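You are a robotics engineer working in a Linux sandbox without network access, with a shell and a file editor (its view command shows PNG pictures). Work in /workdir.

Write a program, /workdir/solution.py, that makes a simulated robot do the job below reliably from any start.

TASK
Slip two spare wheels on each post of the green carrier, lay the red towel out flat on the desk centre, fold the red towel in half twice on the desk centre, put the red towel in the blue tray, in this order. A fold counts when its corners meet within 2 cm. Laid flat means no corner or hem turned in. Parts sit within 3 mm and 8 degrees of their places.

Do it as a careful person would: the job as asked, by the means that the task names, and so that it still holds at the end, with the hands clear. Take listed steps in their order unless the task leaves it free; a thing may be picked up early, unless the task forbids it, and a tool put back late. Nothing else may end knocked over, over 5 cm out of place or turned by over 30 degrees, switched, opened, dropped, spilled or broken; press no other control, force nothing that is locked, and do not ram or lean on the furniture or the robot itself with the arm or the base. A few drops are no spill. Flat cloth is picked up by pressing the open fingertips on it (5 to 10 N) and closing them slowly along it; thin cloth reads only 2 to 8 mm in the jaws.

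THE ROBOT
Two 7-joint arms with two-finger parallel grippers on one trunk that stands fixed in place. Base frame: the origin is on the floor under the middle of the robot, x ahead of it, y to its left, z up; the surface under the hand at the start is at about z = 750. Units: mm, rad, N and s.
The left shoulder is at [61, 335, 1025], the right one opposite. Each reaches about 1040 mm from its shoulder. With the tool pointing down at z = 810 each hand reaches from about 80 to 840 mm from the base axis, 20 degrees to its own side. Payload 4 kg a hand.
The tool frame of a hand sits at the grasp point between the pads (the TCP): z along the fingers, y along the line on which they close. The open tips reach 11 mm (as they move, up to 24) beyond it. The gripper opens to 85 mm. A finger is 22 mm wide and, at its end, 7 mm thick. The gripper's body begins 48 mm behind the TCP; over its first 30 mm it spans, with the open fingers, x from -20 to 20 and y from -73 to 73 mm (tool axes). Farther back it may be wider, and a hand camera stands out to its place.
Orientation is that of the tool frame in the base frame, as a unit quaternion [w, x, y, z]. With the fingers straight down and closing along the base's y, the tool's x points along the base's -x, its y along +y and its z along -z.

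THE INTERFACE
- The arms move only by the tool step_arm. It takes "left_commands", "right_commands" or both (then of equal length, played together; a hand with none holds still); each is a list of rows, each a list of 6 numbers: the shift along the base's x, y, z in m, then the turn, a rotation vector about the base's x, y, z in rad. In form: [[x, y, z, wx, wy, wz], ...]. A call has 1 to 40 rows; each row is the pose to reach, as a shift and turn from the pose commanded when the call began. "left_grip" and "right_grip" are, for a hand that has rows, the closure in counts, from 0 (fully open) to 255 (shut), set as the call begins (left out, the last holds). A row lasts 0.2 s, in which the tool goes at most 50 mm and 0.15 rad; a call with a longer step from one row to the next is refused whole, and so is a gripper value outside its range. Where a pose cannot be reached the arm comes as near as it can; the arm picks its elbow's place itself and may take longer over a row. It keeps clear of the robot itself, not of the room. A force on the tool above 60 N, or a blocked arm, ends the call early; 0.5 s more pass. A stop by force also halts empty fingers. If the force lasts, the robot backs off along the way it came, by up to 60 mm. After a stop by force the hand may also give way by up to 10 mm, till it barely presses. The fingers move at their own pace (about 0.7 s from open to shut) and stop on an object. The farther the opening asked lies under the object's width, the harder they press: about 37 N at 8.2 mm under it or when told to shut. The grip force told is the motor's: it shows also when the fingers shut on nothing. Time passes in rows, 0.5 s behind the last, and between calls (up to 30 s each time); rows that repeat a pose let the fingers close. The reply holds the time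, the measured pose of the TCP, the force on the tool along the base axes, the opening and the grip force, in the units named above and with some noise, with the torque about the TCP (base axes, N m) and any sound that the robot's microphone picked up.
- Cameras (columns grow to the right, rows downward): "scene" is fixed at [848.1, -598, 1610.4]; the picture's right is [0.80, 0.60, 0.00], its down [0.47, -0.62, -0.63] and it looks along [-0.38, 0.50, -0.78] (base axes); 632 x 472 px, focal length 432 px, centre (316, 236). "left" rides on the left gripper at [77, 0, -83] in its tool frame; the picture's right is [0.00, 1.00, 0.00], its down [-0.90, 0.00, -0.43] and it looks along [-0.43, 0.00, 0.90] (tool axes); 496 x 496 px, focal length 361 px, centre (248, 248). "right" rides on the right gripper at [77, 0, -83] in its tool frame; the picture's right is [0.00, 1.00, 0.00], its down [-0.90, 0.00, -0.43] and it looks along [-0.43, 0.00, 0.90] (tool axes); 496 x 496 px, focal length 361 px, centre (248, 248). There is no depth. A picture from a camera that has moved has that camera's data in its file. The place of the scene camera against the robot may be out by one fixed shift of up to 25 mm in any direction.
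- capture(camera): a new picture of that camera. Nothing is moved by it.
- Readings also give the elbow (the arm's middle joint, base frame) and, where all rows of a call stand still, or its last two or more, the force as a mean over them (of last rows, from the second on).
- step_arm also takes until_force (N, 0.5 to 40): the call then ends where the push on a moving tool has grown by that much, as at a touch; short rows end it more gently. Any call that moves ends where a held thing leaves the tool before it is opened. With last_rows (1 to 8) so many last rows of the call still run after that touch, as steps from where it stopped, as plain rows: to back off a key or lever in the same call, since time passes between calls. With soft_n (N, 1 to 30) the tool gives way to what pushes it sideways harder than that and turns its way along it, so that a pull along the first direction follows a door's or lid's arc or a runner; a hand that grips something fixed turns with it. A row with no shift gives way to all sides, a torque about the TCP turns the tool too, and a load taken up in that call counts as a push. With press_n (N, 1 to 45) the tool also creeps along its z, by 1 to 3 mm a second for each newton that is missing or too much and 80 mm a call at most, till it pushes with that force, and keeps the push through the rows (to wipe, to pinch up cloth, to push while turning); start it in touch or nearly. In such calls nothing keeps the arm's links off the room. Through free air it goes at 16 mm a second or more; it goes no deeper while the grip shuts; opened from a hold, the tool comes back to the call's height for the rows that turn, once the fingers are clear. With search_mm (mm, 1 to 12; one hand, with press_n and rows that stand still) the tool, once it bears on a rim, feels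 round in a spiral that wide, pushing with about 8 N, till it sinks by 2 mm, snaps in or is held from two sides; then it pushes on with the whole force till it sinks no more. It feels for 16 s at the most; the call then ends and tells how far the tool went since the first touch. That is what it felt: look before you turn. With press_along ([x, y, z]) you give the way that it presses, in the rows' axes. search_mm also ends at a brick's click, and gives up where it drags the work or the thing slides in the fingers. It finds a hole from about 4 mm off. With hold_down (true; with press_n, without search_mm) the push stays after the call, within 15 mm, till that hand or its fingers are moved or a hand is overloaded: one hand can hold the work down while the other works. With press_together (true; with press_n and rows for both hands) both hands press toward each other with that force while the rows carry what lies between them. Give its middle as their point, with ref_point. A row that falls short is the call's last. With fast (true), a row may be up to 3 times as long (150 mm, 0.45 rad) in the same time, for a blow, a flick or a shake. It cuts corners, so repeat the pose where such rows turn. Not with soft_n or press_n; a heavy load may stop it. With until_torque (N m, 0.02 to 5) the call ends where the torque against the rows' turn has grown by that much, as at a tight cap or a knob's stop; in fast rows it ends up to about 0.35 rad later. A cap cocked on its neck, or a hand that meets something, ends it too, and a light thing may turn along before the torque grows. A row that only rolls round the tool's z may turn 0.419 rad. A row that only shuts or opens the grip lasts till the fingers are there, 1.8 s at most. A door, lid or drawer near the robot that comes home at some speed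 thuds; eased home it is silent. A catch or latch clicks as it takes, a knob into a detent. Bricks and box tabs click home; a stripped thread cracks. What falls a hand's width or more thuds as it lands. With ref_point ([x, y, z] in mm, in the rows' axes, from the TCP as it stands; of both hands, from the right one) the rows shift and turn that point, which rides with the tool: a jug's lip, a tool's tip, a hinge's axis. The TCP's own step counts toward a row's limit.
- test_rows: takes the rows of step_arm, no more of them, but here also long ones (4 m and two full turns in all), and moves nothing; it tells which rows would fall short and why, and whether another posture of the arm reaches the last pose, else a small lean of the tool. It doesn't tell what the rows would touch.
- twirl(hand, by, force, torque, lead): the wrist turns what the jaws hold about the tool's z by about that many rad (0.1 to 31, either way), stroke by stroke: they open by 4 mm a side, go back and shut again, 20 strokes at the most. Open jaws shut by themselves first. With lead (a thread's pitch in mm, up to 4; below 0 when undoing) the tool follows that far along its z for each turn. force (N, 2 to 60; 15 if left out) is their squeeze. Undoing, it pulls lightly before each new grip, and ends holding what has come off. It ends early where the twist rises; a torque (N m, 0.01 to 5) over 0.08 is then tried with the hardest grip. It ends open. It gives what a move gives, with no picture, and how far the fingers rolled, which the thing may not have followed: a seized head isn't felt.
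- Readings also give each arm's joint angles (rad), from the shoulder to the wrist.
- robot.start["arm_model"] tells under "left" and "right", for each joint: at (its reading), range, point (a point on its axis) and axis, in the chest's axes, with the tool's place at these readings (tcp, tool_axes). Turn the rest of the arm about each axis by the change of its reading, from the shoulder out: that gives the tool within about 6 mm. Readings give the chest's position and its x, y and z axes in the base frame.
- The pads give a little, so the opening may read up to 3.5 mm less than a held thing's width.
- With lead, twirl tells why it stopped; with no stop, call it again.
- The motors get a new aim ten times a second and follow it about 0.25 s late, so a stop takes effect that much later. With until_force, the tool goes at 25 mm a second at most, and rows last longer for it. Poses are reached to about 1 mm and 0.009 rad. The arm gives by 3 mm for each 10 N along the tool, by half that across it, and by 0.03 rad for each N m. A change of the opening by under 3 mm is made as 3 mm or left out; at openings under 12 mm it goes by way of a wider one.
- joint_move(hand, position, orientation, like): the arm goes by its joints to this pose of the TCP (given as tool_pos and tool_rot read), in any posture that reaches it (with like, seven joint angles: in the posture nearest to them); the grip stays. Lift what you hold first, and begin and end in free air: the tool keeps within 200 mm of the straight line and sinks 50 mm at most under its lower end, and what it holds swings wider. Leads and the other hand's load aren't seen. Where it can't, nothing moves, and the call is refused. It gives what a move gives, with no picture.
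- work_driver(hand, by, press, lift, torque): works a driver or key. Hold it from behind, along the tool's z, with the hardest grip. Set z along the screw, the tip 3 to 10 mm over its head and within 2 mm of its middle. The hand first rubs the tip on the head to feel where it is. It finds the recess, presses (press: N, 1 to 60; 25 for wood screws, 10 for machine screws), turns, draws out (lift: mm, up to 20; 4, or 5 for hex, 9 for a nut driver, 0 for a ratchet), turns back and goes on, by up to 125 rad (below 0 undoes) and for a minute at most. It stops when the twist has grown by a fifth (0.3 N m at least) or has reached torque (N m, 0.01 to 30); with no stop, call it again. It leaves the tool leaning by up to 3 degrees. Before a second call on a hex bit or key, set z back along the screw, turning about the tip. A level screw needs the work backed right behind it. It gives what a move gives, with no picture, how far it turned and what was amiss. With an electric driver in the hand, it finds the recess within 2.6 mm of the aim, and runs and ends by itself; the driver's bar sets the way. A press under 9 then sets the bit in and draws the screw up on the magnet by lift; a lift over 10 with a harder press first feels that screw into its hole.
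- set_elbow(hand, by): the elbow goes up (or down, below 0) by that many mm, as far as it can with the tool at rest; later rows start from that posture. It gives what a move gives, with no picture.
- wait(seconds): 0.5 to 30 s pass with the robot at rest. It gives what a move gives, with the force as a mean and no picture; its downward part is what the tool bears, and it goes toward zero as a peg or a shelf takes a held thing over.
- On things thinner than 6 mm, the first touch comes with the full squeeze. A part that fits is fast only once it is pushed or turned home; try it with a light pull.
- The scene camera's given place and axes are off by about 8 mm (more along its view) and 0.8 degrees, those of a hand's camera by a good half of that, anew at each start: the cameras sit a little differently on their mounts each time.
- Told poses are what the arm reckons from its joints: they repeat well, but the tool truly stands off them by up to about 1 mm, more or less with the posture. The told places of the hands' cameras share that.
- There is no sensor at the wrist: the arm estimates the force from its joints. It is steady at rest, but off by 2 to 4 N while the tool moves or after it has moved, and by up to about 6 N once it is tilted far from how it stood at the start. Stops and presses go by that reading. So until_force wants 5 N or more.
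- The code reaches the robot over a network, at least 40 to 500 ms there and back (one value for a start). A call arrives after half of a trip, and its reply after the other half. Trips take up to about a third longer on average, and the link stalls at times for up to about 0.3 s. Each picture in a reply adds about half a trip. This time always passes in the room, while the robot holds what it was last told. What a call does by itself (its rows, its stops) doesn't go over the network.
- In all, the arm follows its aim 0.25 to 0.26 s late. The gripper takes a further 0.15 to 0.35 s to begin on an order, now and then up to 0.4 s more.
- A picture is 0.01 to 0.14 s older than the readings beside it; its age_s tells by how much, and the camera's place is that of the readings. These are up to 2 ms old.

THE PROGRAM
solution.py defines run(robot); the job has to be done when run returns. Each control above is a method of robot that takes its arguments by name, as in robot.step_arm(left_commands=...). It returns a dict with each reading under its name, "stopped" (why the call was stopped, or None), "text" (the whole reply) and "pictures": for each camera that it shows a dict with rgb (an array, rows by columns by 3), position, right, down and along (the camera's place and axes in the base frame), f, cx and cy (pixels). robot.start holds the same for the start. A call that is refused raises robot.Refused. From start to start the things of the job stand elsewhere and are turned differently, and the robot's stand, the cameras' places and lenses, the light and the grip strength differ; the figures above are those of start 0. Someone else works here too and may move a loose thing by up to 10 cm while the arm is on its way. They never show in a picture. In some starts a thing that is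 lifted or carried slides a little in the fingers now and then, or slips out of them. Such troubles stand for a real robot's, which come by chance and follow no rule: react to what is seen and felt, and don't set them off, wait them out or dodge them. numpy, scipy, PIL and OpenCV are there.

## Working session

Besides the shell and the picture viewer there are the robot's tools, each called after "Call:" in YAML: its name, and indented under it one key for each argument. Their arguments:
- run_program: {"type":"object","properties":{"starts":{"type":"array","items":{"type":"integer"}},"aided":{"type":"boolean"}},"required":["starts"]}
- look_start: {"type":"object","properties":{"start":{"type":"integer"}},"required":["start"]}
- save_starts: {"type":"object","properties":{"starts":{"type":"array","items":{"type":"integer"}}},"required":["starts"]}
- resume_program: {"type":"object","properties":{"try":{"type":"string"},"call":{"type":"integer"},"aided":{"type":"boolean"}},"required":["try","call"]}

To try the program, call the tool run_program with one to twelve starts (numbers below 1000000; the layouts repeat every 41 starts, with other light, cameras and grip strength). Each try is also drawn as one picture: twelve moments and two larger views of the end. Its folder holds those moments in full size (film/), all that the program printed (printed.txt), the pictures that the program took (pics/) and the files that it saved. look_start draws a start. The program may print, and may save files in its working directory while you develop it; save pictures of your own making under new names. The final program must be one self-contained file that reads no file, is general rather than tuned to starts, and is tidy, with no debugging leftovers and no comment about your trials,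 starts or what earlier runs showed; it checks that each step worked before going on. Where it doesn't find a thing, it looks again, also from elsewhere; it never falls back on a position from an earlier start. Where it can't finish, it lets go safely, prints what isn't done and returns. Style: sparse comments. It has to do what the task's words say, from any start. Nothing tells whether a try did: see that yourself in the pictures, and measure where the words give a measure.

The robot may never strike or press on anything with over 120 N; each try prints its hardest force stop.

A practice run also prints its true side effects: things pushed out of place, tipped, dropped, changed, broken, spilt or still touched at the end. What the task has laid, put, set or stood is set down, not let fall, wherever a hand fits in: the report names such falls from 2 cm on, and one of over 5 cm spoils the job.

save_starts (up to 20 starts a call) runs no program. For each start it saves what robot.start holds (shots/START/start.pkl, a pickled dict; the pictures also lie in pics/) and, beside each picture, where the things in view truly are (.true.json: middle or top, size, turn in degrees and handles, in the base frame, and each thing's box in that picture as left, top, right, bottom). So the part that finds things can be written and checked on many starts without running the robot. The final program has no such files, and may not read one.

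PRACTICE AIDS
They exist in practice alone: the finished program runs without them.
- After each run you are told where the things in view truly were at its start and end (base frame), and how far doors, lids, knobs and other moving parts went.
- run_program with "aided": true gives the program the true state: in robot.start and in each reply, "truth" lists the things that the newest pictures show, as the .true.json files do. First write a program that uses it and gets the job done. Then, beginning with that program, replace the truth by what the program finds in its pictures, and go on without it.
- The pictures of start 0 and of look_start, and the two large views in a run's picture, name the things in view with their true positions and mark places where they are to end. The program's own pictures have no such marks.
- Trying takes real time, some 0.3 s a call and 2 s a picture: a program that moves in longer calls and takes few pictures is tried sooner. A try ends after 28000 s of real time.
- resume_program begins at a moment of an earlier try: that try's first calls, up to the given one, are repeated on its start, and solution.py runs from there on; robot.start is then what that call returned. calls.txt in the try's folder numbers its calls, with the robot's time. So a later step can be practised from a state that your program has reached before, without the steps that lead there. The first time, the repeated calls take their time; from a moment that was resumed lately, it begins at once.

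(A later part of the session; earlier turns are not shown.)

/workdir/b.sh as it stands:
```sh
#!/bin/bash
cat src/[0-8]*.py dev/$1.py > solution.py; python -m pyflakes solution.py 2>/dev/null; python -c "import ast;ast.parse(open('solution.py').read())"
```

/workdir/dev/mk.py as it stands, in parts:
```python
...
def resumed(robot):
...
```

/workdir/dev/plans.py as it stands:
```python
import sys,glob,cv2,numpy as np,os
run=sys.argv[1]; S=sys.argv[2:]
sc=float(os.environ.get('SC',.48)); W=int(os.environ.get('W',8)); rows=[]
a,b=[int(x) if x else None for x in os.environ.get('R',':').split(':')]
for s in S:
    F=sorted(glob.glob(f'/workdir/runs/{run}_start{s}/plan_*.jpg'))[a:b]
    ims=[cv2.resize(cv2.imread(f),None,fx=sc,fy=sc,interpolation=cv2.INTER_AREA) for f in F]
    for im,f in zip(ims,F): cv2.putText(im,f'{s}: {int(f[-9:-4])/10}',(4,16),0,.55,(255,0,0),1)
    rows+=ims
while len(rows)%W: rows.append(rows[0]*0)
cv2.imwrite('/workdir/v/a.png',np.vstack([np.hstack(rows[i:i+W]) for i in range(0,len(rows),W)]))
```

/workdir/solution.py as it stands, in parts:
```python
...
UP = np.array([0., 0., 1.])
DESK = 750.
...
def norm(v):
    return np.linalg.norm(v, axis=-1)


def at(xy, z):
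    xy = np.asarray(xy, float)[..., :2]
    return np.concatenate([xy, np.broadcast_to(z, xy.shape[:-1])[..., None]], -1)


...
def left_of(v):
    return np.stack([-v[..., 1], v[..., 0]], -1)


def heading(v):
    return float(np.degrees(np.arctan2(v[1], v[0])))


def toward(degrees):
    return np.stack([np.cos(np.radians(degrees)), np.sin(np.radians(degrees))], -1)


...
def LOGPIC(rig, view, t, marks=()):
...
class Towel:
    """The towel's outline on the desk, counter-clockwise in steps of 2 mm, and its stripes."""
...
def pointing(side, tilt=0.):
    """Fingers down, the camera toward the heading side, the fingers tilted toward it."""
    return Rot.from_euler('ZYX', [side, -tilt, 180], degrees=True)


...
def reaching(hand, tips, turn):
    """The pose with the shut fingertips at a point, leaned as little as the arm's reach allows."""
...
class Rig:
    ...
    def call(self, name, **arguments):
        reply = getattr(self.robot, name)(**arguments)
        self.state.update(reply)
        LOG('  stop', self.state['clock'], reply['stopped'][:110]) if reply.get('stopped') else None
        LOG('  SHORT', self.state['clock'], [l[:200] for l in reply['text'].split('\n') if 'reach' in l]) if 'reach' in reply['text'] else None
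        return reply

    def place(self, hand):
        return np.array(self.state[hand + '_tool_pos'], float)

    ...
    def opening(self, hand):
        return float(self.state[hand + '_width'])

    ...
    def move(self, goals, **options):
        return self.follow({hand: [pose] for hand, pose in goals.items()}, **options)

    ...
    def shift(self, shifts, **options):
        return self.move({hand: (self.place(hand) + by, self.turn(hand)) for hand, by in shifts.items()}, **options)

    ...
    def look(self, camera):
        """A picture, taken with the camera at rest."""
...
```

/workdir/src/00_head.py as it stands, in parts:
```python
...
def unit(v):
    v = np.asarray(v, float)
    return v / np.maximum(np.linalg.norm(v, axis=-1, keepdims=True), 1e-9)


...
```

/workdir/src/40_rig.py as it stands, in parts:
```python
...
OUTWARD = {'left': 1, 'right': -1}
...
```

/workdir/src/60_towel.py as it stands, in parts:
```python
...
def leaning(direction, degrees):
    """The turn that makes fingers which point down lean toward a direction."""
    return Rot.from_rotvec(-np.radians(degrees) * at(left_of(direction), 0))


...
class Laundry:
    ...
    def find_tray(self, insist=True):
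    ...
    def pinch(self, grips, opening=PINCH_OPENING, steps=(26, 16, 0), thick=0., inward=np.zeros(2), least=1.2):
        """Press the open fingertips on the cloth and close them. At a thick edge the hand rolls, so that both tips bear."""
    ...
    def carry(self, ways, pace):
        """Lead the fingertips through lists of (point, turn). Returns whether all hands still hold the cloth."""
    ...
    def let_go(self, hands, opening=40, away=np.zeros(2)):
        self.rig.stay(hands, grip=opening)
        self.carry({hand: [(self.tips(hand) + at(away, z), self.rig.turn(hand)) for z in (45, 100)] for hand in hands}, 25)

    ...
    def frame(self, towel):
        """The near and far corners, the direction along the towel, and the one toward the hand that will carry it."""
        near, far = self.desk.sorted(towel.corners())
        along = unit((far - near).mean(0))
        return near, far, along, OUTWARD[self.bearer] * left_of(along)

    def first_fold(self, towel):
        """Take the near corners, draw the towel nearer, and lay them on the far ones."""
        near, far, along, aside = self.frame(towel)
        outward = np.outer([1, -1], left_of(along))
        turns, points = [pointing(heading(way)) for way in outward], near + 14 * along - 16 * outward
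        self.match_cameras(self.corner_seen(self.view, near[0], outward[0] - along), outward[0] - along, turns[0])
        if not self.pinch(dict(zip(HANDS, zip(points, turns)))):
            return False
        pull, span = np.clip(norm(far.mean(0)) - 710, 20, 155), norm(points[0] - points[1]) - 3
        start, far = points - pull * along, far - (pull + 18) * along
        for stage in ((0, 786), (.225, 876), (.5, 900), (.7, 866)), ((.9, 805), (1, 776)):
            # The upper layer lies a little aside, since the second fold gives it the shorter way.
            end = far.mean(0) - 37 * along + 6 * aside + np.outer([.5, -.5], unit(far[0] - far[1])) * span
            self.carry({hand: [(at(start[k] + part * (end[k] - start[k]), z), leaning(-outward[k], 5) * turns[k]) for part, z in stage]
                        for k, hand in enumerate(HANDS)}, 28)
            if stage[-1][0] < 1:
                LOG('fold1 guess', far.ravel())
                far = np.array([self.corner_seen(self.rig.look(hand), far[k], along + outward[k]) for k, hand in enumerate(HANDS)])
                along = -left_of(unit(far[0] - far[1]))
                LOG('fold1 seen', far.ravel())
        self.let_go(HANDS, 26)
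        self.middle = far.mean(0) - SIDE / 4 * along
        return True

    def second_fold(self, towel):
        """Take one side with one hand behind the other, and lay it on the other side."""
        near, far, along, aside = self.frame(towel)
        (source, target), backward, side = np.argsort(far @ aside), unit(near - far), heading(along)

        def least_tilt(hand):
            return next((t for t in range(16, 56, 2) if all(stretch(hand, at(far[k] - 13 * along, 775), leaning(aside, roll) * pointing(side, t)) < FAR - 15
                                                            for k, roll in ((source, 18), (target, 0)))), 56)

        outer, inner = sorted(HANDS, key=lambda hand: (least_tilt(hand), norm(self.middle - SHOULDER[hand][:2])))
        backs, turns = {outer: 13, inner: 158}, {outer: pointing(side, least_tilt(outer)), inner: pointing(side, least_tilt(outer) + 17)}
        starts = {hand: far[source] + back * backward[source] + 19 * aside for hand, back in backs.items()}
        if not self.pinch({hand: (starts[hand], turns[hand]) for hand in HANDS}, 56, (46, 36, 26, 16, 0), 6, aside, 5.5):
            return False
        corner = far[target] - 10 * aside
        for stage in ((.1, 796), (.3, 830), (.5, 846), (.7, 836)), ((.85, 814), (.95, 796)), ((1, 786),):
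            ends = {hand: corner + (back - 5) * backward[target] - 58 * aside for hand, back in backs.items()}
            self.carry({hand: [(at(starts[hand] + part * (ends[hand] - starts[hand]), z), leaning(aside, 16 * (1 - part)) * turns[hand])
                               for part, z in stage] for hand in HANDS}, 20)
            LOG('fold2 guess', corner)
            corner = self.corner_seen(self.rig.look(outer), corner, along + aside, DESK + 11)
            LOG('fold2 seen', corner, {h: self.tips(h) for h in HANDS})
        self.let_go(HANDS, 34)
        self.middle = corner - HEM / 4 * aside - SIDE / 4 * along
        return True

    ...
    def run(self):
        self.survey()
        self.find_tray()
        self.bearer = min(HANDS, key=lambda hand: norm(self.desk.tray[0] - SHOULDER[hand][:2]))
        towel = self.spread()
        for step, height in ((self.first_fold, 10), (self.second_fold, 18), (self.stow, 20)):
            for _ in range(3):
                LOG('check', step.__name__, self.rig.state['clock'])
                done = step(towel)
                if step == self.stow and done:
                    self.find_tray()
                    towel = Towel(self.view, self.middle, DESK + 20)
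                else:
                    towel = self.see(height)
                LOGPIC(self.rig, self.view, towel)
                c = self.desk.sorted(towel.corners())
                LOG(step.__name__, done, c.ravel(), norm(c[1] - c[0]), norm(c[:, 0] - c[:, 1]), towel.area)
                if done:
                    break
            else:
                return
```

Call:
run_program:
  starts: [3,13,16,1,7,9]
  aided: true

```text
start 3: the program ran to its end; ended at 239 s after 118 calls; force stops 0; side effects: none; picture: runs/035_start3/film.png
truly, at the start (base frame, mm): green wheel carrier middle [633.0, -436.0, 789.0], turned -86.0 degrees; white-rimmed spare wheel middle [459.0, -388.0, 768.0], turned -167.0 degrees; white-rimmed spare wheel middle [483.0, -488.0, 768.0], turned -86.0 degrees; white-rimmed spare wheel middle [555.0, -399.0, 768.0], turned -86.0 degrees; white-rimmed spare wheel middle [561.0, -483.0, 768.0], turned -86.0 degrees; red towel middle [568.0, -65.0, 768.0], its own corners [[556.0, -33.0, 753.0], [453.0, -97.0, 756.0], [670.0, -159.0, 753.0], [598.0, 80.0, 753.0]], 32% lying open; desk centre top [615.0, -90.0, 750.0], turned -90.0 degrees; pit tray top [550.0, 272.0, 754.0], turned -88.0 degrees; small plywood board middle [558.0, -441.0, 753.0], turned -86.0 degrees; blue tray middle [550.0, 272.0, 765.0], turned -88.0 degrees; 2 mm black hex key middle [850.0, 25.0, 751.0], turned -102.0 degrees; wheel nut middle [715.0, -515.0, 780.0], turned -70.0 degrees
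truly, at the end (base frame, mm): green wheel carrier middle [633.0, -436.0, 789.0], turned -86.0 degrees; white-rimmed spare wheel middle [459.0, -388.0, 768.0], turned -167.0 degrees; white-rimmed spare wheel middle [483.0, -488.0, 768.0], turned -86.0 degrees; white-rimmed spare wheel middle [555.0, -399.0, 768.0], turned -86.0 degrees; white-rimmed spare wheel middle [561.0, -483.0, 768.0], turned -86.0 degrees; red towel middle [553.0, 270.0, 771.0], its own corners [[614.0, 313.0, 757.0], [646.0, 321.0, 775.0], [639.0, 334.0, 759.0], [628.0, 334.0, 757.0]], 25% lying open; desk centre top [615.0, -90.0, 750.0], turned -90.0 degrees; pit tray top [550.0, 272.0, 754.0], turned -88.0 degrees; instruction sheet middle [535.0, 650.0, 750.0], its own corners [[423.0, 712.0, 750.0], [438.0, 565.0, 750.0], [647.0, 587.0, 750.0], [632.0, 734.0, 750.0]], 100% lying open; blue tray middle [550.0, 272.0, 765.0], turned -88.0 degrees
truly, parts that move: shock absorber rod slides from 0 (shut) to 11 (open) mm: -0 at the start, -0 to -0 on the way, -0 at the end; right suspension arm turns from 0 (shut) to 22 (open) degrees: -0 at the start, -0 to -0 on the way, -0 at the end; pinion shaft turns from 0 (shut) to 360 (open) degrees: -0 at the start, -0 to -0 on the way, -0 at the end
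END 238.5

start 13: the program ran to its end; ended at 248 s after 118 calls; force stops 0; side effects: none; picture: runs/035_start13/film.png
truly, at the start (base frame, mm): green wheel carrier middle [769.0, -297.0, 788.0], turned 112.0 degrees; white-rimmed spare wheel middle [567.0, -321.0, 767.0], turned -154.0 degrees; white-rimmed spare wheel middle [611.0, -387.0, 768.0], turned -84.0 degrees; white-rimmed spare wheel middle [680.0, -295.0, 768.0], turned -84.0 degrees; white-rimmed spare wheel middle [700.0, -425.0, 766.0], turned 30.0 degrees; red towel middle [754.0, -16.0, 768.0], its own corners [[733.0, 6.0, 753.0], [670.0, -90.0, 756.0], [893.0, -48.0, 753.0], [710.0, 134.0, 753.0]], 34% lying open; desk centre top [715.0, -40.0, 750.0], turned -90.0 degrees; pit tray top [647.0, 303.0, 754.0], turned -89.0 degrees; small plywood board middle [684.0, -337.0, 753.0], turned -84.0 degrees; blue tray middle [647.0, 303.0, 765.0], turned -89.0 degrees
truly, at the end (base frame, mm): green wheel carrier middle [769.0, -297.0, 788.0], turned 112.0 degrees; white-rimmed spare wheel middle [567.0, -321.0, 767.0], turned -154.0 degrees; white-rimmed spare wheel middle [611.0, -387.0, 768.0], turned -84.0 degrees; white-rimmed spare wheel middle [680.0, -295.0, 768.0], turned -84.0 degrees; white-rimmed spare wheel middle [700.0, -425.0, 766.0], turned 30.0 degrees; red towel middle [650.0, 300.0, 771.0], its own corners [[731.0, 347.0, 757.0], [747.0, 347.0, 797.0], [737.0, 371.0, 765.0], [719.0, 369.0, 757.0]], 26% lying open; desk centre top [715.0, -40.0, 750.0], turned -90.0 degrees; pit tray top [647.0, 303.0, 754.0], turned -89.0 degrees; blue tray middle [647.0, 303.0, 765.0], turned -89.0 degrees; instruction sheet middle [635.0, 700.0, 750.0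], its own corners [[523.0, 762.0, 750.0], [538.0, 615.0, 750.0], [747.0, 637.0, 750.0], [732.0, 784.0, 750.0]], 100% lying open
truly, parts that move: tester knob turns from 0 (shut) to 135 (open) degrees: 45 at the start, 45 to 45 on the way, 45 at the end; right suspension arm turns from 0 (shut) to 22 (open) degrees: -0 at the start, -0 to -0 on the way, -0 at the end; pinion shaft turns from 0 (shut) to 360 (open) degrees: -0 at the start, -0 to -0 on the way, -0 at the end; parts scale tare button slides from 0 (shut) to 2 (open) mm: -0 at the start, -0 to -0 on the way, -0 at the end
END 247.7

start 16: the program ran to its end; ended at 319 s after 135 calls; force stops 0; side effects: none; picture: runs/035_start16/film.png
truly, at the start (base frame, mm): green wheel carrier middle [752.0, -170.0, 789.0], turned -80.0 degrees; white-rimmed spare wheel middle [594.0, -154.0, 768.0], turned -80.0 degrees; white-rimmed spare wheel middle [613.0, -248.0, 768.0], turned 47.0 degrees; white-rimmed spare wheel middle [671.0, -141.0, 768.0], turned -80.0 degrees; white-rimmed spare wheel middle [685.0, -224.0, 768.0], turned -80.0 degrees; red towel middle [703.0, 147.0, 767.0], its own corners [[679.0, 179.0, 753.0], [599.0, 86.0, 756.0], [817.0, 55.0, 753.0], [756.0, 318.0, 753.0]], 36% lying open; desk centre top [715.0, 110.0, 750.0], turned -90.0 degrees; pit tray top [650.0, 422.0, 754.0], turned -87.0 degrees; small plywood board middle [678.0, -182.0, 753.0], turned -80.0 degrees; wheel nut middle [815.0, -315.0, 780.0], turned -70.0 degrees; hub carrier middle [818.0, -314.0, 766.0], turned -70.0 degrees; wheel nut middle [815.0, -360.0, 780.0], turned -120.0 degrees
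truly, at the end (base frame, mm): green wheel carrier middle [752.0, -170.0, 789.0], turned -80.0 degrees; white-rimmed spare wheel middle [594.0, -154.0, 768.0], turned -80.0 degrees; white-rimmed spare wheel middle [613.0, -248.0, 768.0], turned 47.0 degrees; white-rimmed spare wheel middle [671.0, -141.0, 768.0], turned -80.0 degrees; white-rimmed spare wheel middle [685.0, -224.0, 768.0], turned -80.0 degrees; red towel middle [650.0, 422.0, 767.0], its own corners [[744.0, 488.0, 757.0], [748.0, 485.0, 769.0], [750.0, 461.0, 781.0], [743.0, 474.0, 757.0]], 27% lying open; desk centre top [715.0, 110.0, 750.0], turned -90.0 degrees; pit tray top [650.0, 422.0, 754.0], turned -87.0 degrees; blue tray middle [650.0, 422.0, 765.0], turned -87.0 degrees
truly, parts that move: shock absorber rod slides from 0 (shut) to 11 (open) mm: -0 at the start, -0 to -0 on the way, -0 at the end; right suspension arm turns from 0 (shut) to 22 (open) degrees: -0 at the start, -0 to -0 on the way, -0 at the end; parts scale tare button slides from 0 (shut) to 2 (open) mm: -0 at the start, -0 to -0 on the way, -0 at the end
END 318.1

start 1: the program ran to its end; ended at 280 s after 116 calls; force stops 0; side effects: none; picture: runs/035_start1/film.png
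truly, at the start (base frame, mm): green wheel carrier middle [729.0, -234.0, 787.0], turned -57.0 degrees; white-rimmed spare wheel middle [540.0, -177.0, 767.0], turned 138.0 degrees; white-rimmed spare wheel middle [537.0, -307.0, 768.0], turned -90.0 degrees; white-rimmed spare wheel middle [618.0, -205.0, 768.0], turned 104.0 degrees; white-rimmed spare wheel middle [615.0, -307.0, 768.0], turned -90.0 degrees; red towel middle [711.0, 15.0, 768.0], its own corners [[705.0, 59.0, 753.0], [593.0, 3.0, 758.0], [792.0, -105.0, 753.0], [761.0, 152.0, 753.0]], 33% lying open; desk centre top [665.0, 60.0, 750.0], turned -90.0 degrees; pit tray top [604.0, 414.0, 754.0], turned -87.0 degrees; small plywood board middle [615.0, -265.0, 753.0], turned -90.0 degrees; hub carrier middle [768.0, -364.0, 766.0], turned -70.0 degrees; blue tray middle [604.0, 414.0, 765.0], turned -87.0 degrees; hub carrier middle [767.0, -411.0, 766.0], turned -120.0 degrees
truly, at the end (base frame, mm): green wheel carrier middle [729.0, -234.0, 787.0], turned -57.0 degrees; white-rimmed spare wheel middle [540.0, -177.0, 767.0], turned 138.0 degrees; white-rimmed spare wheel middle [537.0, -307.0, 768.0], turned -90.0 degrees; white-rimmed spare wheel middle [618.0, -205.0, 768.0], turned 104.0 degrees; white-rimmed spare wheel middle [615.0, -307.0, 768.0], turned -90.0 degrees; red towel middle [608.0, 417.0, 771.0], its own corners [[667.0, 439.0, 757.0], [702.0, 472.0, 792.0], [692.0, 484.0, 762.0], [691.0, 482.0, 757.0]], 25% lying open; desk centre top [665.0, 60.0, 750.0], turned -90.0 degrees; pit tray top [604.0, 414.0, 754.0], turned -87.0 degrees; blue tray middle [604.0, 414.0, 765.0], turned -87.0 degrees
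truly, parts that move: tester knob turns from 0 (shut) to 135 (open) degrees: 45 at the start, 45 to 45 on the way, 45 at the end; right suspension arm turns from 0 (shut) to 22 (open) degrees: -0 at the start, -0 to -0 on the way, -0 at the end; crown gear turns from 0 (shut) to 360 (open) degrees: -0 at the start, -0 to -0 on the way, -0 at the end; parts scale tare button slides from 0 (shut) to 2 (open) mm: -0 at the start, -0 to -0 on the way, -0 at the end
END 279.6

start 7: the program ran to its end; ended at 361 s after 164 calls; force stops 0; side effects: none; picture: runs/035_start7/film.png
truly, at the start (base frame, mm): green wheel carrier middle [690.0, -315.0, 789.0], turned -90.0 degrees; white-rimmed spare wheel middle [513.0, -225.0, 766.0], turned -133.0 degrees; white-rimmed spare wheel middle [537.0, -357.0, 768.0], turned -90.0 degrees; white-rimmed spare wheel middle [615.0, -273.0, 768.0], turned -90.0 degrees; white-rimmed spare wheel middle [615.0, -357.0, 768.0], turned -90.0 degrees; red towel middle [629.0, -11.0, 768.0], its own corners [[595.0, 52.0, 754.0], [535.0, -76.0, 753.0], [728.0, -97.0, 753.0], [627.0, 136.0, 753.0]], 31% lying open; desk centre top [665.0, 10.0, 750.0], turned -90.0 degrees; pit tray top [602.0, 343.0, 754.0], turned -92.0 degrees; small plywood board middle [615.0, -315.0, 753.0], turned -90.0 degrees; blue tray middle [602.0, 343.0, 765.0], turned -92.0 degrees; wheel nut middle [765.0, -415.0, 780.0], turned -70.0 degrees; hub carrier middle [768.0, -414.0, 766.0], turned -70.0 degrees
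truly, at the end (base frame, mm): green wheel carrier middle [690.0, -315.0, 789.0], turned -90.0 degrees; white-rimmed spare wheel middle [513.0, -225.0, 766.0], turned -133.0 degrees; white-rimmed spare wheel middle [537.0, -357.0, 768.0], turned -90.0 degrees; white-rimmed spare wheel middle [615.0, -273.0, 768.0], turned -90.0 degrees; white-rimmed spare wheel middle [615.0, -357.0, 768.0], turned -90.0 degrees; red towel middle [599.0, 354.0, 768.0], its own corners [[680.0, 407.0, 759.0], [692.0, 405.0, 761.0], [701.0, 383.0, 793.0], [670.0, 398.0, 757.0]], 24% lying open; desk centre top [665.0, 10.0, 750.0], turned -90.0 degrees; pit tray top [602.0, 343.0, 754.0], turned -92.0 degrees; blue tray middle [602.0, 343.0, 765.0], turned -92.0 degrees
truly, parts that move: tester knob turns from 0 (shut) to 135 (open) degrees: 45 at the start, 45 to 45 on the way, 45 at the end; right suspension arm turns from 0 (shut) to 22 (open) degrees: -0 at the start, -0 to -0 on the way, -0 at the end
END 360.7

start 9: the program ran to its end; ended at 387 s after 180 calls; force stops 0; side effects: none; picture: runs/035_start9/film.png
truly, at the start (base frame, mm): green wheel carrier middle [640.0, -365.0, 789.0], turned -90.0 degrees; white-rimmed spare wheel middle [461.0, -278.0, 767.0], turned -160.0 degrees; white-rimmed spare wheel middle [476.0, -356.0, 768.0], turned -104.0 degrees; white-rimmed spare wheel middle [560.0, -296.0, 768.0], turned 11.0 degrees; white-rimmed spare wheel middle [568.0, -422.0, 768.0], turned 83.0 degrees; red towel middle [616.0, 38.0, 770.0], its own corners [[614.0, 59.0, 753.0], [543.0, -52.0, 760.0], [749.0, 36.0, 753.0], [520.0, 137.0, 762.0]], 28% lying open; desk centre top [615.0, -40.0, 750.0], turned -90.0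 degrees; pit tray top [551.0, 281.0, 754.0], turned -95.0 degrees; small plywood board middle [565.0, -365.0, 753.0], turned -90.0 degrees; wheel nut middle [715.0, -465.0, 780.0], turned -70.0 degrees; wheel nut middle [715.0, -510.0, 780.0], turned -120.0 degrees; hub carrier middle [718.0, -464.0, 766.0], turned -70.0 degrees; hub carrier middle [717.0, -512.0, 766.0], turned -120.0 degrees; model shock absorber middle [716.0, -565.0, 757.0], turned -90.0 degrees; drive shaft middle [778.0, -390.0, 753.0], turned -94.0 degrees; shock absorber rod middle [742.0, -565.0, 757.0], slid to -0.0 (shut 0.0, open 11.0)
truly, at the end (base frame, mm): green wheel carrier middle [640.0, -365.0, 789.0], turned -90.0 degrees; white-rimmed spare wheel middle [461.0, -278.0, 767.0], turned -160.0 degrees; white-rimmed spare wheel middle [476.0, -356.0, 768.0], turned -104.0 degrees; white-rimmed spare wheel middle [560.0, -296.0, 768.0], turned 11.0 degrees; white-rimmed spare wheel middle [568.0, -422.0, 768.0], turned 83.0 degrees; red towel middle [549.0, 292.0, 769.0], its own corners [[641.0, 338.0, 759.0], [644.0, 339.0, 764.0], [659.0, 308.0, 782.0], [627.0, 337.0, 757.0]], 24% lying open; desk centre top [615.0, -40.0, 750.0], turned -90.0 degrees; pit tray top [551.0, 281.0, 754.0], turned -95.0 degrees; blue tray middle [551.0, 281.0, 765.0], turned -95.0 degrees; instruction sheet middle [535.0, 700.0, 750.0], its own corners [[423.0, 762.0, 750.0], [438.0, 615.0, 750.0], [647.0, 637.0, 750.0], [632.0, 784.0, 750.0]], 100% lying open
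truly, parts that move: shock absorber rod slides from 0 (shut) to 11 (open) mm: -0 at the start, -0 to -0 on the way, -0 at the end; tester switch slides from 0 (shut) to 10 (open) mm: 0 at the start, 0 to 0 on the way, 0 at the end; parts scale tare button slides from 0 (shut) to 2 (open) mm: -0 at the start, -0 to -0 on the way, -0 at the end; right suspension arm turns from 0 (shut) to 22 (open) degrees: -0 at the start, -0 to -0 on the way, -0 at the end
END 386.7
```

```bash
cd /workdir; python dev/sum.py 035 3 13 16 1 7 9; python dev/p2.py 035 3 13 16 1 7 9; R=-2: W=6 SC=.55 python dev/plans.py 035 3 13 16 1 7 9; grep -h joints runs/035_start3/log.txt
```

```text
== 3 
  rounds 2
   f1 L [-2, 7] R [2, 11] jaws 4 4 seen-true [[2, -1], [3, 4]] dims [186, 184, 279, 281]
   seco MAX 21 jaws 9 13 seen-true [-3, -1] flaps [[10, 52], [8, 38], [10, 53], [8, 59]] z [3, 25, 23, 11] dims [195, 200, 131, 144]
   stow MAX 33 jaws 12 [[0, 0], [32, 8], [25, 21], [14, 21]] z [7, 25, 9, 7] dims [187, 201, 130, 150] 
== 13 
  rounds 2
   f1 L [-10, 7] R [1, 11] jaws 4 4 seen-true [[-5, 3], [2, 4]] dims [189, 186, 281, 281]
   seco MAX 20 jaws 8 6 seen-true [0, 1] flaps [[12, 50], [4, 37], [5, 55], [4, 57]] z [3, 31, 18, 11] dims [181, 199, 134, 144]
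   stow MAX 36 jaws 12 [[0, 0], [16, 0], [6, 24], [-12, 22]] z [7, 47, 15, 7] dims [202, 203, 137, 158] 
== 16 
  rounds 3
   f1 L [-2, 6] R [6, 8] jaws 4 4 seen-true [[2, -1], [4, 5]] dims [197, 201, 280, 281]
   seco MAX 28 jaws 6 8 seen-true [4, -2] flaps [[2, 57], [4, 36], [3, 59], [0, 64]] z [3, 29, 15, 7] dims [195, 205, 133, 147]
   stow MAX 28 jaws 13 [[0, 0], [7, -13], [5, 11], [1, 14]] z [7, 31, 19, 7] dims [186, 198, 138, 154] 
== 1 
  rounds 2
   f1 L [-5, 8] R [5, 6] jaws 4 4 seen-true [[-4, -3], [5, 6]] dims [185, 187, 277, 279]
   seco MAX 16 jaws 6 8 seen-true [-1, -1] flaps [[15, 52], [5, 45], [9, 60], [11, 60]] z [3, 31, 17, 10] dims [188, 199, 134, 142]
   stow MAX 51 jaws 14 [[0, 0], [35, 33], [25, 45], [24, 43]] z [7, 42, 12, 7] dims [192, 202, 138, 139] 
== 7 
  rounds 5
   f1 L [-2, 8] R [2, 8] jaws 4 4 seen-true [[2, 0], [1, 3]] dims [194, 200, 280, 279]
   seco MAX 21 jaws 8 6 seen-true [-2, 0] flaps [[14, 50], [9, 38], [11, 59], [12, 58]] z [3, 30, 15, 7] dims [186, 187, 135, 142]
   stow MAX 34 jaws 14 [[0, 0], [31, -15], [22, 7], [10, 9]] z [7, 43, 11, 9] dims [180, 188, 140, 147] 
== 9 
  rounds 6
   f1 L [0, 3] R [0, 8] jaws 5 4 seen-true [[-1, -6], [1, 3]] dims [198, 197, 281, 277]
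   seco MAX 20 jaws 8 7 seen-true [-3, 0] flaps [[12, 57], [14, 41], [13, 61], [12, 60]] z [3, 30, 15, 9] dims [186, 189, 132, 142]
   stow MAX 43 jaws 14 [[0, 0], [32, -29], [17, 2], [14, 1]] z [7, 32, 14, 9] dims [161, 190, 140, 133] 
3 outer R aim from bottom [10, 20] top [11, 9] tips-aim [-3, 3] [-3, 2] z 756.51 759.04 jaw 12.8 10.3
13 outer R aim from bottom [7, 23] top [9, 12] tips-aim [-4, 3] [-6, 4] z 759.28 762.51 jaw 7.7 8.4
16 outer L aim from bottom [4, 22] top [10, 14] tips-aim [-3, -1] [-4, 4] z 758.6 762.05 jaw 6.8 9.2
1 outer L aim from bottom [4, 20] top [9, 15] tips-aim [-2, 1] [-5, 6] z 757.43 762.13 jaw 7.7 8.4
7 outer R aim from bottom [8, 22] top [10, 14] tips-aim [-4, 6] [-6, 3] z 758.1 761.11 jaw 7.3 8.4
9 outer R aim from bottom [13, 21] top [13, 13] tips-aim [-4, 3] [-3, 3] z 756.71 760.14 jaw 7.2 8.7
joints left [-0.67  0.1  -0.31  1.66  0.03  1.21  0.01]
joints right [ 0.35  0.32 -0.41  1.17  0.48  1.41 -0.92]
joints left [-0.67  0.1  -0.31  1.66  0.03  1.21  0.01]
joints right [ 0.59  0.4  -0.48  1.06  0.58  1.52 -1.11]
joints left [-0.67  0.1  -0.31  1.66  0.03  1.21  0.01]
joints right [ 0.6   0.63 -0.72  0.76  0.5   1.42 -0.21]
joints left [-0.67  0.1  -0.31  1.66  0.04  1.21  0.  ]
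joints right [ 0.34  0.23 -0.51  1.42  0.45  1.24 -0.91]
joints left [-0.76  0.11 -0.41  1.66  0.04  1.22 -0.01]
joints right [ 0.36  0.27 -0.42  1.37  0.42  1.23 -0.84]
joints left [-0.94  0.13 -0.62  1.65  0.09  1.22 -0.04]
joints right [ 0.43  0.25 -0.33  1.38  0.39  1.21 -0.82]
joints left [-0.94  0.12 -0.62  1.66  0.08  1.21 -0.04]
joints right [ 0.41  0.25 -0.32  1.25  0.36  1.32 -0.74]
joints left [-0.52  0.1  -0.15  1.66  0.01  1.22  0.02]
joints right [ 0.46  0.22 -0.29  1.41  0.37  1.21 -0.81]
joints left [-0.48  0.09 -0.11  1.67  0.01  1.21  0.03]
joints right [ 0.69  0.3  -0.15  1.3   0.38  1.25 -0.89]
joints left [-0.49  0.09 -0.1   1.67  0.    1.2   0.04]
joints right [ 0.75  0.63 -0.38  0.68  0.28  1.43 -0.11]
joints left [-0.8   0.11 -0.45  1.66  0.05  1.21 -0.01]
joints right [ 0.75  0.62 -0.38  0.68  0.27  1.43 -0.1 ]
```

View /workdir/v/a.png

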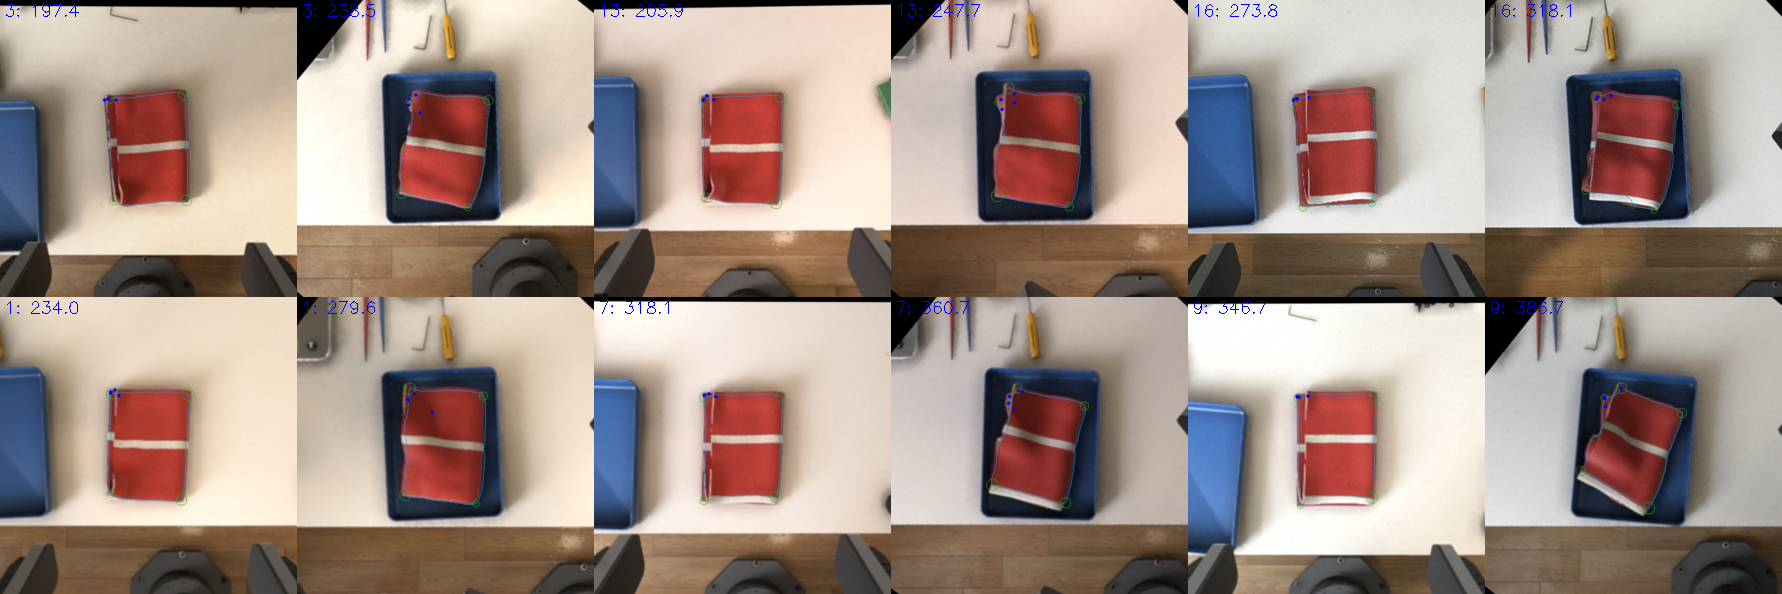

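```bash
cd /workdir; python - <<'E'
p='src/60_towel.py'; s=open(p).read()
s=s.replace("end = far.mean(0) - 37 * along + 6 * aside + np.outer([.5, -.5], unit(far[0] - far[1])) * span",
"end = far.mean(0) - 36 * along + 12 * aside + np.outer([.5, -.5], unit(far[0] - far[1]) * span + 8 * OUTWARD[self.bearer] * along)")
s=s.replace("(back - 5) * backward[target] - 58 * aside","(back - 6) * backward[target] - 52 * aside")
s=s.replace("corner = far[target] - 10 * aside","corner = far[target] - 8 * aside")
s=s.replace("((self.first_fold, 10), (self.second_fold, 18), (self.stow, 20))","((self.first_fold, 10), (self.second_fold, 18))")
open(p,'w').write(s)
E
./b.sh r_towel
```

```text
(no output)
```

Call:
run_program:
  starts: [3,13,1,18]
  aided: true

```text
start 3: the program ran to its end; ended at 195 s after 98 calls; force stops 0; side effects: none; picture: runs/036_start3/film.png
truly, at the start (base frame, mm): green wheel carrier middle [633.0, -436.0, 789.0], turned -86.0 degrees; white-rimmed spare wheel middle [459.0, -388.0, 768.0], turned -167.0 degrees; white-rimmed spare wheel middle [483.0, -488.0, 768.0], turned -86.0 degrees; white-rimmed spare wheel middle [555.0, -399.0, 768.0], turned -86.0 degrees; white-rimmed spare wheel middle [561.0, -483.0, 768.0], turned -86.0 degrees; red towel middle [568.0, -65.0, 768.0], its own corners [[556.0, -33.0, 753.0], [453.0, -97.0, 756.0], [670.0, -159.0, 753.0], [598.0, 80.0, 753.0]], 32% lying open; desk centre top [615.0, -90.0, 750.0], turned -90.0 degrees; pit tray top [550.0, 272.0, 754.0], turned -88.0 degrees; small plywood board middle [558.0, -441.0, 753.0], turned -86.0 degrees; blue tray middle [550.0, 272.0, 765.0], turned -88.0 degrees; 2 mm black hex key middle [850.0, 25.0, 751.0], turned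 -102.0 degrees; wheel nut middle [715.0, -515.0, 780.0], turned -70.0 degrees
truly, at the end (base frame, mm): green wheel carrier middle [633.0, -436.0, 789.0], turned -86.0 degrees; white-rimmed spare wheel middle [459.0, -388.0, 768.0], turned -167.0 degrees; white-rimmed spare wheel middle [483.0, -488.0, 768.0], turned -86.0 degrees; white-rimmed spare wheel middle [555.0, -399.0, 768.0], turned -86.0 degrees; white-rimmed spare wheel middle [561.0, -483.0, 768.0], turned -86.0 degrees; red towel middle [602.0, -13.0, 762.0], its own corners [[705.0, 43.0, 753.0], [692.0, 39.0, 780.0], [696.0, 54.0, 764.0], [697.0, 54.0, 758.0]], 28% lying open; desk centre top [615.0, -90.0, 750.0], turned -90.0 degrees; pit tray top [550.0, 272.0, 754.0], turned -88.0 degrees; instruction sheet middle [535.0, 650.0, 750.0], its own corners [[423.0, 712.0, 750.0], [438.0, 565.0, 750.0], [647.0, 587.0, 750.0], [632.0, 734.0, 750.0]], 100% lying open; blue tray middle [550.0, 272.0, 765.0], turned -88.0 degrees
truly, parts that move: shock absorber rod slides from 0 (shut) to 11 (open) mm: -0 at the start, -0 to -0 on the way, -0 at the end; right suspension arm turns from 0 (shut) to 22 (open) degrees: -0 at the start, -0 to -0 on the way, -0 at the end; pinion shaft turns from 0 (shut) to 360 (open) degrees: -0 at the start, -0 to -0 on the way, -0 at the end
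END 194.4

start 13: the program ran to its end; ended at 211 s after 99 calls; force stops 0; side effects: none; picture: runs/036_start13/film.png
truly, at the start (base frame, mm): green wheel carrier middle [769.0, -297.0, 788.0], turned 112.0 degrees; white-rimmed spare wheel middle [567.0, -321.0, 767.0], turned -154.0 degrees; white-rimmed spare wheel middle [611.0, -387.0, 768.0], turned -84.0 degrees; white-rimmed spare wheel middle [680.0, -295.0, 768.0], turned -84.0 degrees; white-rimmed spare wheel middle [700.0, -425.0, 766.0], turned 30.0 degrees; red towel middle [754.0, -16.0, 768.0], its own corners [[733.0, 6.0, 753.0], [670.0, -90.0, 756.0], [893.0, -48.0, 753.0], [710.0, 134.0, 753.0]], 34% lying open; desk centre top [715.0, -40.0, 750.0], turned -90.0 degrees; pit tray top [647.0, 303.0, 754.0], turned -89.0 degrees; small plywood board middle [684.0, -337.0, 753.0], turned -84.0 degrees; blue tray middle [647.0, 303.0, 765.0], turned -89.0 degrees
truly, at the end (base frame, mm): green wheel carrier middle [769.0, -297.0, 788.0], turned 112.0 degrees; white-rimmed spare wheel middle [567.0, -321.0, 767.0], turned -154.0 degrees; white-rimmed spare wheel middle [611.0, -387.0, 768.0], turned -84.0 degrees; white-rimmed spare wheel middle [680.0, -295.0, 768.0], turned -84.0 degrees; white-rimmed spare wheel middle [700.0, -425.0, 766.0], turned 30.0 degrees; red towel middle [669.0, 39.0, 762.0], its own corners [[772.0, 95.0, 753.0], [764.0, 92.0, 779.0], [763.0, 103.0, 767.0], [763.0, 109.0, 758.0]], 27% lying open; desk centre top [715.0, -40.0, 750.0], turned -90.0 degrees; pit tray top [647.0, 303.0, 754.0], turned -89.0 degrees; blue tray middle [647.0, 303.0, 765.0], turned -89.0 degrees; instruction sheet middle [635.0, 700.0, 750.0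], its own corners [[523.0, 762.0, 750.0], [538.0, 615.0, 750.0], [747.0, 637.0, 750.0], [732.0, 784.0, 750.0]], 100% lying open
truly, parts that move: tester knob turns from 0 (shut) to 135 (open) degrees: 45 at the start, 45 to 45 on the way, 45 at the end; right suspension arm turns from 0 (shut) to 22 (open) degrees: -0 at the start, -0 to -0 on the way, -0 at the end
END 210.9

start 1: the program ran to its end; ended at 270 s after 115 calls; force stops 0; side effects: none; picture: runs/036_start1/film.png
truly, at the start (base frame, mm): green wheel carrier middle [729.0, -234.0, 787.0], turned -57.0 degrees; white-rimmed spare wheel middle [540.0, -177.0, 767.0], turned 138.0 degrees; white-rimmed spare wheel middle [537.0, -307.0, 768.0], turned -90.0 degrees; white-rimmed spare wheel middle [618.0, -205.0, 768.0], turned 104.0 degrees; white-rimmed spare wheel middle [615.0, -307.0, 768.0], turned -90.0 degrees; red towel middle [711.0, 15.0, 768.0], its own corners [[705.0, 59.0, 753.0], [593.0, 3.0, 758.0], [792.0, -105.0, 753.0], [761.0, 152.0, 753.0]], 33% lying open; desk centre top [665.0, 60.0, 750.0], turned -90.0 degrees; pit tray top [604.0, 414.0, 754.0], turned -87.0 degrees; small plywood board middle [615.0, -265.0, 753.0], turned -90.0 degrees; hub carrier middle [768.0, -364.0, 766.0], turned -70.0 degrees; blue tray middle [604.0, 414.0, 765.0], turned -87.0 degrees; hub carrier middle [767.0, -411.0, 766.0], turned -120.0 degrees
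truly, at the end (base frame, mm): green wheel carrier middle [729.0, -234.0, 787.0], turned -57.0 degrees; white-rimmed spare wheel middle [540.0, -177.0, 767.0], turned 138.0 degrees; white-rimmed spare wheel middle [537.0, -307.0, 768.0], turned -90.0 degrees; white-rimmed spare wheel middle [618.0, -205.0, 768.0], turned 104.0 degrees; white-rimmed spare wheel middle [615.0, -307.0, 768.0], turned -90.0 degrees; red towel middle [615.0, 116.0, 762.0], its own corners [[712.0, 181.0, 753.0], [704.0, 175.0, 779.0], [702.0, 191.0, 767.0], [702.0, 192.0, 760.0]], 27% lying open; desk centre top [665.0, 60.0, 750.0], turned -90.0 degrees; pit tray top [604.0, 414.0, 754.0], turned -87.0 degrees; blue tray middle [604.0, 414.0, 765.0], turned -87.0 degrees
truly, parts that move: tester knob turns from 0 (shut) to 135 (open) degrees: 45 at the start, 45 to 45 on the way, 45 at the end; right suspension arm turns from 0 (shut) to 22 (open) degrees: -0 at the start, -0 to -0 on the way, -0 at the end; crown gear turns from 0 (shut) to 360 (open) degrees: -0 at the start, -0 to -0 on the way, -0 at the end
END 269.1

start 18: the program ran to its end; ended at 191 s after 100 calls; force stops 0; side effects: none; picture: runs/036_start18/film.png
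truly, at the start (base frame, mm): green wheel carrier middle [713.0, -185.0, 788.0], turned -111.0 degrees; white-rimmed spare wheel middle [507.0, -128.0, 767.0], turned 71.0 degrees; white-rimmed spare wheel middle [495.0, -266.0, 766.0], turned 12.0 degrees; white-rimmed spare wheel middle [615.0, -173.0, 768.0], turned -90.0 degrees; white-rimmed spare wheel middle [615.0, -257.0, 768.0], turned -90.0 degrees; red towel middle [725.0, 73.0, 770.0], its own corners [[714.0, 119.0, 753.0], [620.0, 29.0, 756.0], [845.0, 0.0, 753.0], [695.0, 206.0, 776.0]], 28% lying open; desk centre top [665.0, 110.0, 750.0], turned -90.0 degrees; pit tray top [600.0, 435.0, 754.0], turned -94.0 degrees; small plywood board middle [615.0, -215.0, 753.0], turned -90.0 degrees
truly, at the end (base frame, mm): green wheel carrier middle [713.0, -185.0, 788.0], turned -111.0 degrees; white-rimmed spare wheel middle [507.0, -128.0, 767.0], turned 71.0 degrees; white-rimmed spare wheel middle [495.0, -266.0, 766.0], turned 12.0 degrees; white-rimmed spare wheel middle [615.0, -173.0, 768.0], turned -90.0 degrees; white-rimmed spare wheel middle [615.0, -257.0, 768.0], turned -90.0 degrees; red towel middle [609.0, 167.0, 763.0], its own corners [[712.0, 221.0, 753.0], [703.0, 219.0, 778.0], [707.0, 224.0, 766.0], [708.0, 233.0, 761.0]], 27% lying open; desk centre top [665.0, 110.0, 750.0], turned -90.0 degrees; pit tray top [600.0, 435.0, 754.0], turned -94.0 degrees; blue tray middle [600.0, 435.0, 765.0], turned -94.0 degrees
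truly, parts that move: shock absorber rod slides from 0 (shut) to 11 (open) mm: -0 at the start, -0 to -0 on the way, -0 at the end; tester knob turns from 0 (shut) to 135 (open) degrees: 45 at the start, 45 to 45 on the way, 45 at the end; right suspension arm turns from 0 (shut) to 22 (open) degrees: -0 at the start, -0 to -0 on the way, -0 at the end
END 190.6
```

```bash
cd /workdir; python dev/sum.py 036 3 13 1 18; python dev/p2.py 036 3 13 1 18; for s in 3 13 1 18; do tail -1 runs/036_start$s/calls.txt; done
```

```text
== 3 
  rounds 2
   f1 L [-10, 12] R [1, 16] jaws 4 4 seen-true [[-1, 3], [3, 2]] dims [189, 186, 281, 284]
   seco MAX 16 jaws 9 7 seen-true [-3, -2] flaps [[20, 43], [7, 39], [11, 54], [12, 54]] z [3, 30, 14, 8] dims [195, 199, 134, 147] 
== 13 
  rounds 2
   f1 L [-9, 12] R [-1, 16] jaws 4 4 seen-true [[-6, 2], [2, 4]] dims [189, 185, 281, 286]
   seco MAX 17 jaws 8 6 seen-true [0, -1] flaps [[18, 40], [10, 37], [9, 48], [9, 54]] z [3, 29, 17, 8] dims [192, 199, 131, 147] 
== 1 
  rounds 3
   f1 L [-10, 11] R [-1, 12] jaws 5 4 seen-true [[-2, -2], [2, 4]] dims [187, 185, 280, 283]
   seco MAX 17 jaws 7 9 seen-true [-1, -3] flaps [[14, 47], [6, 41], [4, 57], [4, 58]] z [3, 29, 17, 10] dims [191, 197, 130, 146] 
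== 18 
  rounds 2
   f1 L [-6, 12] R [4, 13] jaws 4 4 seen-true [[2, -1], [4, 2]] dims [187, 187, 282, 288]
   seco MAX 15 jaws 7 9 seen-true [-1, -1] flaps [[16, 40], [7, 38], [11, 43], [12, 52]] z [3, 28, 16, 11] dims [195, 205, 134, 145] 
3 outer R aim from bottom [9, 22] top [11, 6] tips-aim [-3, 5] [-3, 3] z 756.26 759.42 jaw 7.9 11.5
13 outer R aim from bottom [11, 23] top [10, 7] tips-aim [-5, 3] [-6, 1] z 761.45 764.11 jaw 7.7 10.1
1 outer L aim from bottom [11, 22] top [10, 10] tips-aim [-3, 1] [-6, 5] z 757.5 763.72 jaw 8.4 10.3
18 outer L aim from bottom [6, 18] top [10, 5] tips-aim [-2, 4] [-3, 6] z 758.81 760.72 jaw 8.4 10.1
98 194.6 s capture
99 211.1 s capture
115 269.7 s capture
100 190.6 s capture
```

```bash
cd /workdir; python - <<'E'
p='src/60_towel.py'; s=open(p).read()
s=s.replace("end = far.mean(0) - 36 * along + 12 * aside + np.outer([.5, -.5], unit(far[0] - far[1]) * span + 8 * OUTWARD[self.bearer] * along)",
"end = far.mean(0) - 33 * along + 11 * aside + np.outer([.5, -.5], unit(far[0] - far[1])) * span")
s=s.replace("(back - 6) * backward[target] - 52 * aside","(back - 10) * backward[target] - 50 * aside")
open(p,'w').write(s)
E
cat > dev/x4.py <<'E'
P = dict(a=26, b=30, phi=45, w=66, thick=12, h=30, lean=0, drag=20, wide=60, press=0)
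P.update(PARAMS)


def O(rig, tag, cam='scene'):
    rig.call('capture', camera=cam)
    for t in rig.state['truth']:
        if t['name'] == 'red towel':
            C = np.array(t['own_corners'])
            O.k = getattr(O, 'k', np.argsort(C[:, 2]))
            C = C[O.k]
            print(tag, 'MAX %.0f' % norm(C[:, None, :2] - C[:, :2]).max(), (C[1:] - C[0])[:, :2].astype(int).tolist(), 'z', (C[:, 2] - 750).astype(int).tolist(), 'top', t['top_z'] - 750, 'jaw', rig.opening('left'))


def run(robot):
    rig, self = resumed(robot)
    self.bearer = hand = 'left'
    self.middle = next(np.array(t['middle'][:2]) for t in rig.state['truth'] if t['name'] == 'red towel')
    towel = Towel(rig.look('right'), self.middle, DESK + 18)
    O(rig, 'start')
    near, far, along, aside = self.frame(towel)
    free = (far @ aside).argmax()
    tray, lengthwise = self.desk.tray
    across = OUTWARD[hand] * left_of(lengthwise)
    point = far[free] - P['a'] * along - P['b'] * aside
    out = toward(P['phi']) @ [along, aside]
    side = heading(out) - 90 * OUTWARD[hand]
    if P['phi'] < 20:
        side += 180
    turn = reaching(hand, at(point, 760), leaning(-out, 12) * pointing(side))[1] * (leaning(-out, 12) * pointing(side)).inv() * pointing(side)
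    self.pinch({hand: (point, turn)}, P['w'], (*np.arange(P['w'] - 11, 20, -11.), 0), P['thick'], -out, 1)
    O(rig, 'pinched', hand)
    offset = np.array([along, aside]) @ (point - np.mean([near, far], (0, 1)))
    ahead, length = unit(offset @ [lengthwise, across]), norm(abs(offset) + [100, 72])
    goal = tray + (offset - (P['w'] / 2 - 8) * toward(P['phi'])) @ [lengthwise, across]
    side += heading(lengthwise) - heading(along)

    def way(origin, steps):
        return {hand: [(at(origin + v * ahead, DESK + z), leaning(ahead, P['lean']) * pointing(side)) for v, z in steps]}

    L, d = length, P['drag']
    self.carry(way(point, ((-15, 60), (-.3 * L, .6 * L), (-.5 * L, L + 55))), 25)
    self.carry(way(goal, ((-.72 * L - d, L + 55),)), 25)
    O(rig, 'hang')
    self.carry(way(goal, ((-.72 * L - d, L), (-.6 * L - d, .78 * L), (-.3 * L - d, .55 * L), (-.1 * L - d, .3 * L), (-d / 2, P['h'] + 10), (0, P['h']))), 15)
    O(rig, 'down', hand)
    self.let_go([hand], P['wide'])
    O(rig, 'laid', hand)
    for back in (0, 50, 100)[:P['press']]:
        spot = goal - back * ahead
        self.carry({hand: [(at(spot, DESK + 70), pointing(side))]}, 25)
        rig.move({hand: (rig.place(hand) - 62 * UP, rig.turn(hand))}, pace=5, until_force=6)
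        rig.shift({hand: 60 * UP})
        O(rig, 'pressed', hand)
    self.find_tray()
    LOGPIC(rig, self.view, Towel(self.view, tray, DESK + 20))
E
cat > v.sh <<'E'
#!/bin/bash
# v.sh RUN START BODY "a=1,b=2"
python dev/mk.py $1 $2 $3 && sed -i "s/PARAMS/dict($4)/" solution.py
E
chmod +x v.sh; ./v.sh 036 18 x4 "press=2"
```

```text
(no output)
```

Call:
resume_program:
  try: "036_start18"
  call: 100
  aided: true

```text
start 18: the program crashed; ended at 191 s after 0 calls; force stops 0; side effects: none; picture: runs/037_start18/film.png
truly, at the start (base frame, mm): green wheel carrier middle [713.0, -185.0, 788.0], turned -111.0 degrees; white-rimmed spare wheel middle [507.0, -128.0, 767.0], turned 71.0 degrees; white-rimmed spare wheel middle [495.0, -266.0, 766.0], turned 12.0 degrees; white-rimmed spare wheel middle [615.0, -173.0, 768.0], turned -90.0 degrees; white-rimmed spare wheel middle [615.0, -257.0, 768.0], turned -90.0 degrees; red towel middle [725.0, 73.0, 770.0], its own corners [[714.0, 119.0, 753.0], [620.0, 29.0, 756.0], [845.0, 0.0, 753.0], [695.0, 206.0, 776.0]], 28% lying open; desk centre top [665.0, 110.0, 750.0], turned -90.0 degrees; pit tray top [600.0, 435.0, 754.0], turned -94.0 degrees; small plywood board middle [615.0, -215.0, 753.0], turned -90.0 degrees
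truly, at the end (base frame, mm): green wheel carrier middle [713.0, -185.0, 788.0], turned -111.0 degrees; white-rimmed spare wheel middle [507.0, -128.0, 767.0], turned 71.0 degrees; white-rimmed spare wheel middle [495.0, -266.0, 766.0], turned 12.0 degrees; white-rimmed spare wheel middle [615.0, -173.0, 768.0], turned -90.0 degrees; white-rimmed spare wheel middle [615.0, -257.0, 768.0], turned -90.0 degrees; red towel middle [609.0, 167.0, 763.0], its own corners [[712.0, 221.0, 753.0], [703.0, 219.0, 778.0], [707.0, 224.0, 766.0], [708.0, 233.0, 761.0]], 27% lying open; desk centre top [665.0, 110.0, 750.0], turned -90.0 degrees; pit tray top [600.0, 435.0, 754.0], turned -94.0 degrees; blue tray middle [600.0, 435.0, 765.0], turned -94.0 degrees
truly, parts that move: shock absorber rod slides from 0 (shut) to 11 (open) mm: -0 at the start, -0 to -0 on the way, -0 at the end; tester switch slides from 0 (shut) to 10 (open) mm: 0 at the start, 0 to 0 on the way, 0 at the end; right suspension arm turns from 0 (shut) to 22 (open) degrees: -0 at the start, -0 to -0 on the way, -0 at the end
Traceback (most recent call last):
  File "solution.py", line 1420, in run
    self.middle = next(np.array(t['middle'][:2]) for t in rig.state['truth'] if t['name'] == 'red towel')
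                  ~~~~^^^^^^^^^^^^^^^^^^^^^^^^^^^^^^^^^^^^^^^^^^^^^^^^^^^^^^^^^^^^^^^^^^^^^^^^^^^^^^^^^^^
  File "solution.py", line 1420, in <genexpr>
    self.middle = next(np.array(t['middle'][:2]) for t in rig.state['truth'] if t['name'] == 'red towel')
                                ~^^^^^^^^^^
KeyError: 'middle'
```

```bash
cd /workdir; sed -i "s/np.array(t\['middle'\]\[:2\])/np.mean(t['own_corners'], 0)[:2] - [90, 60]/" dev/x4.py; ./v.sh 036 18 x4 "press=2"
```

```text
(no output)
```

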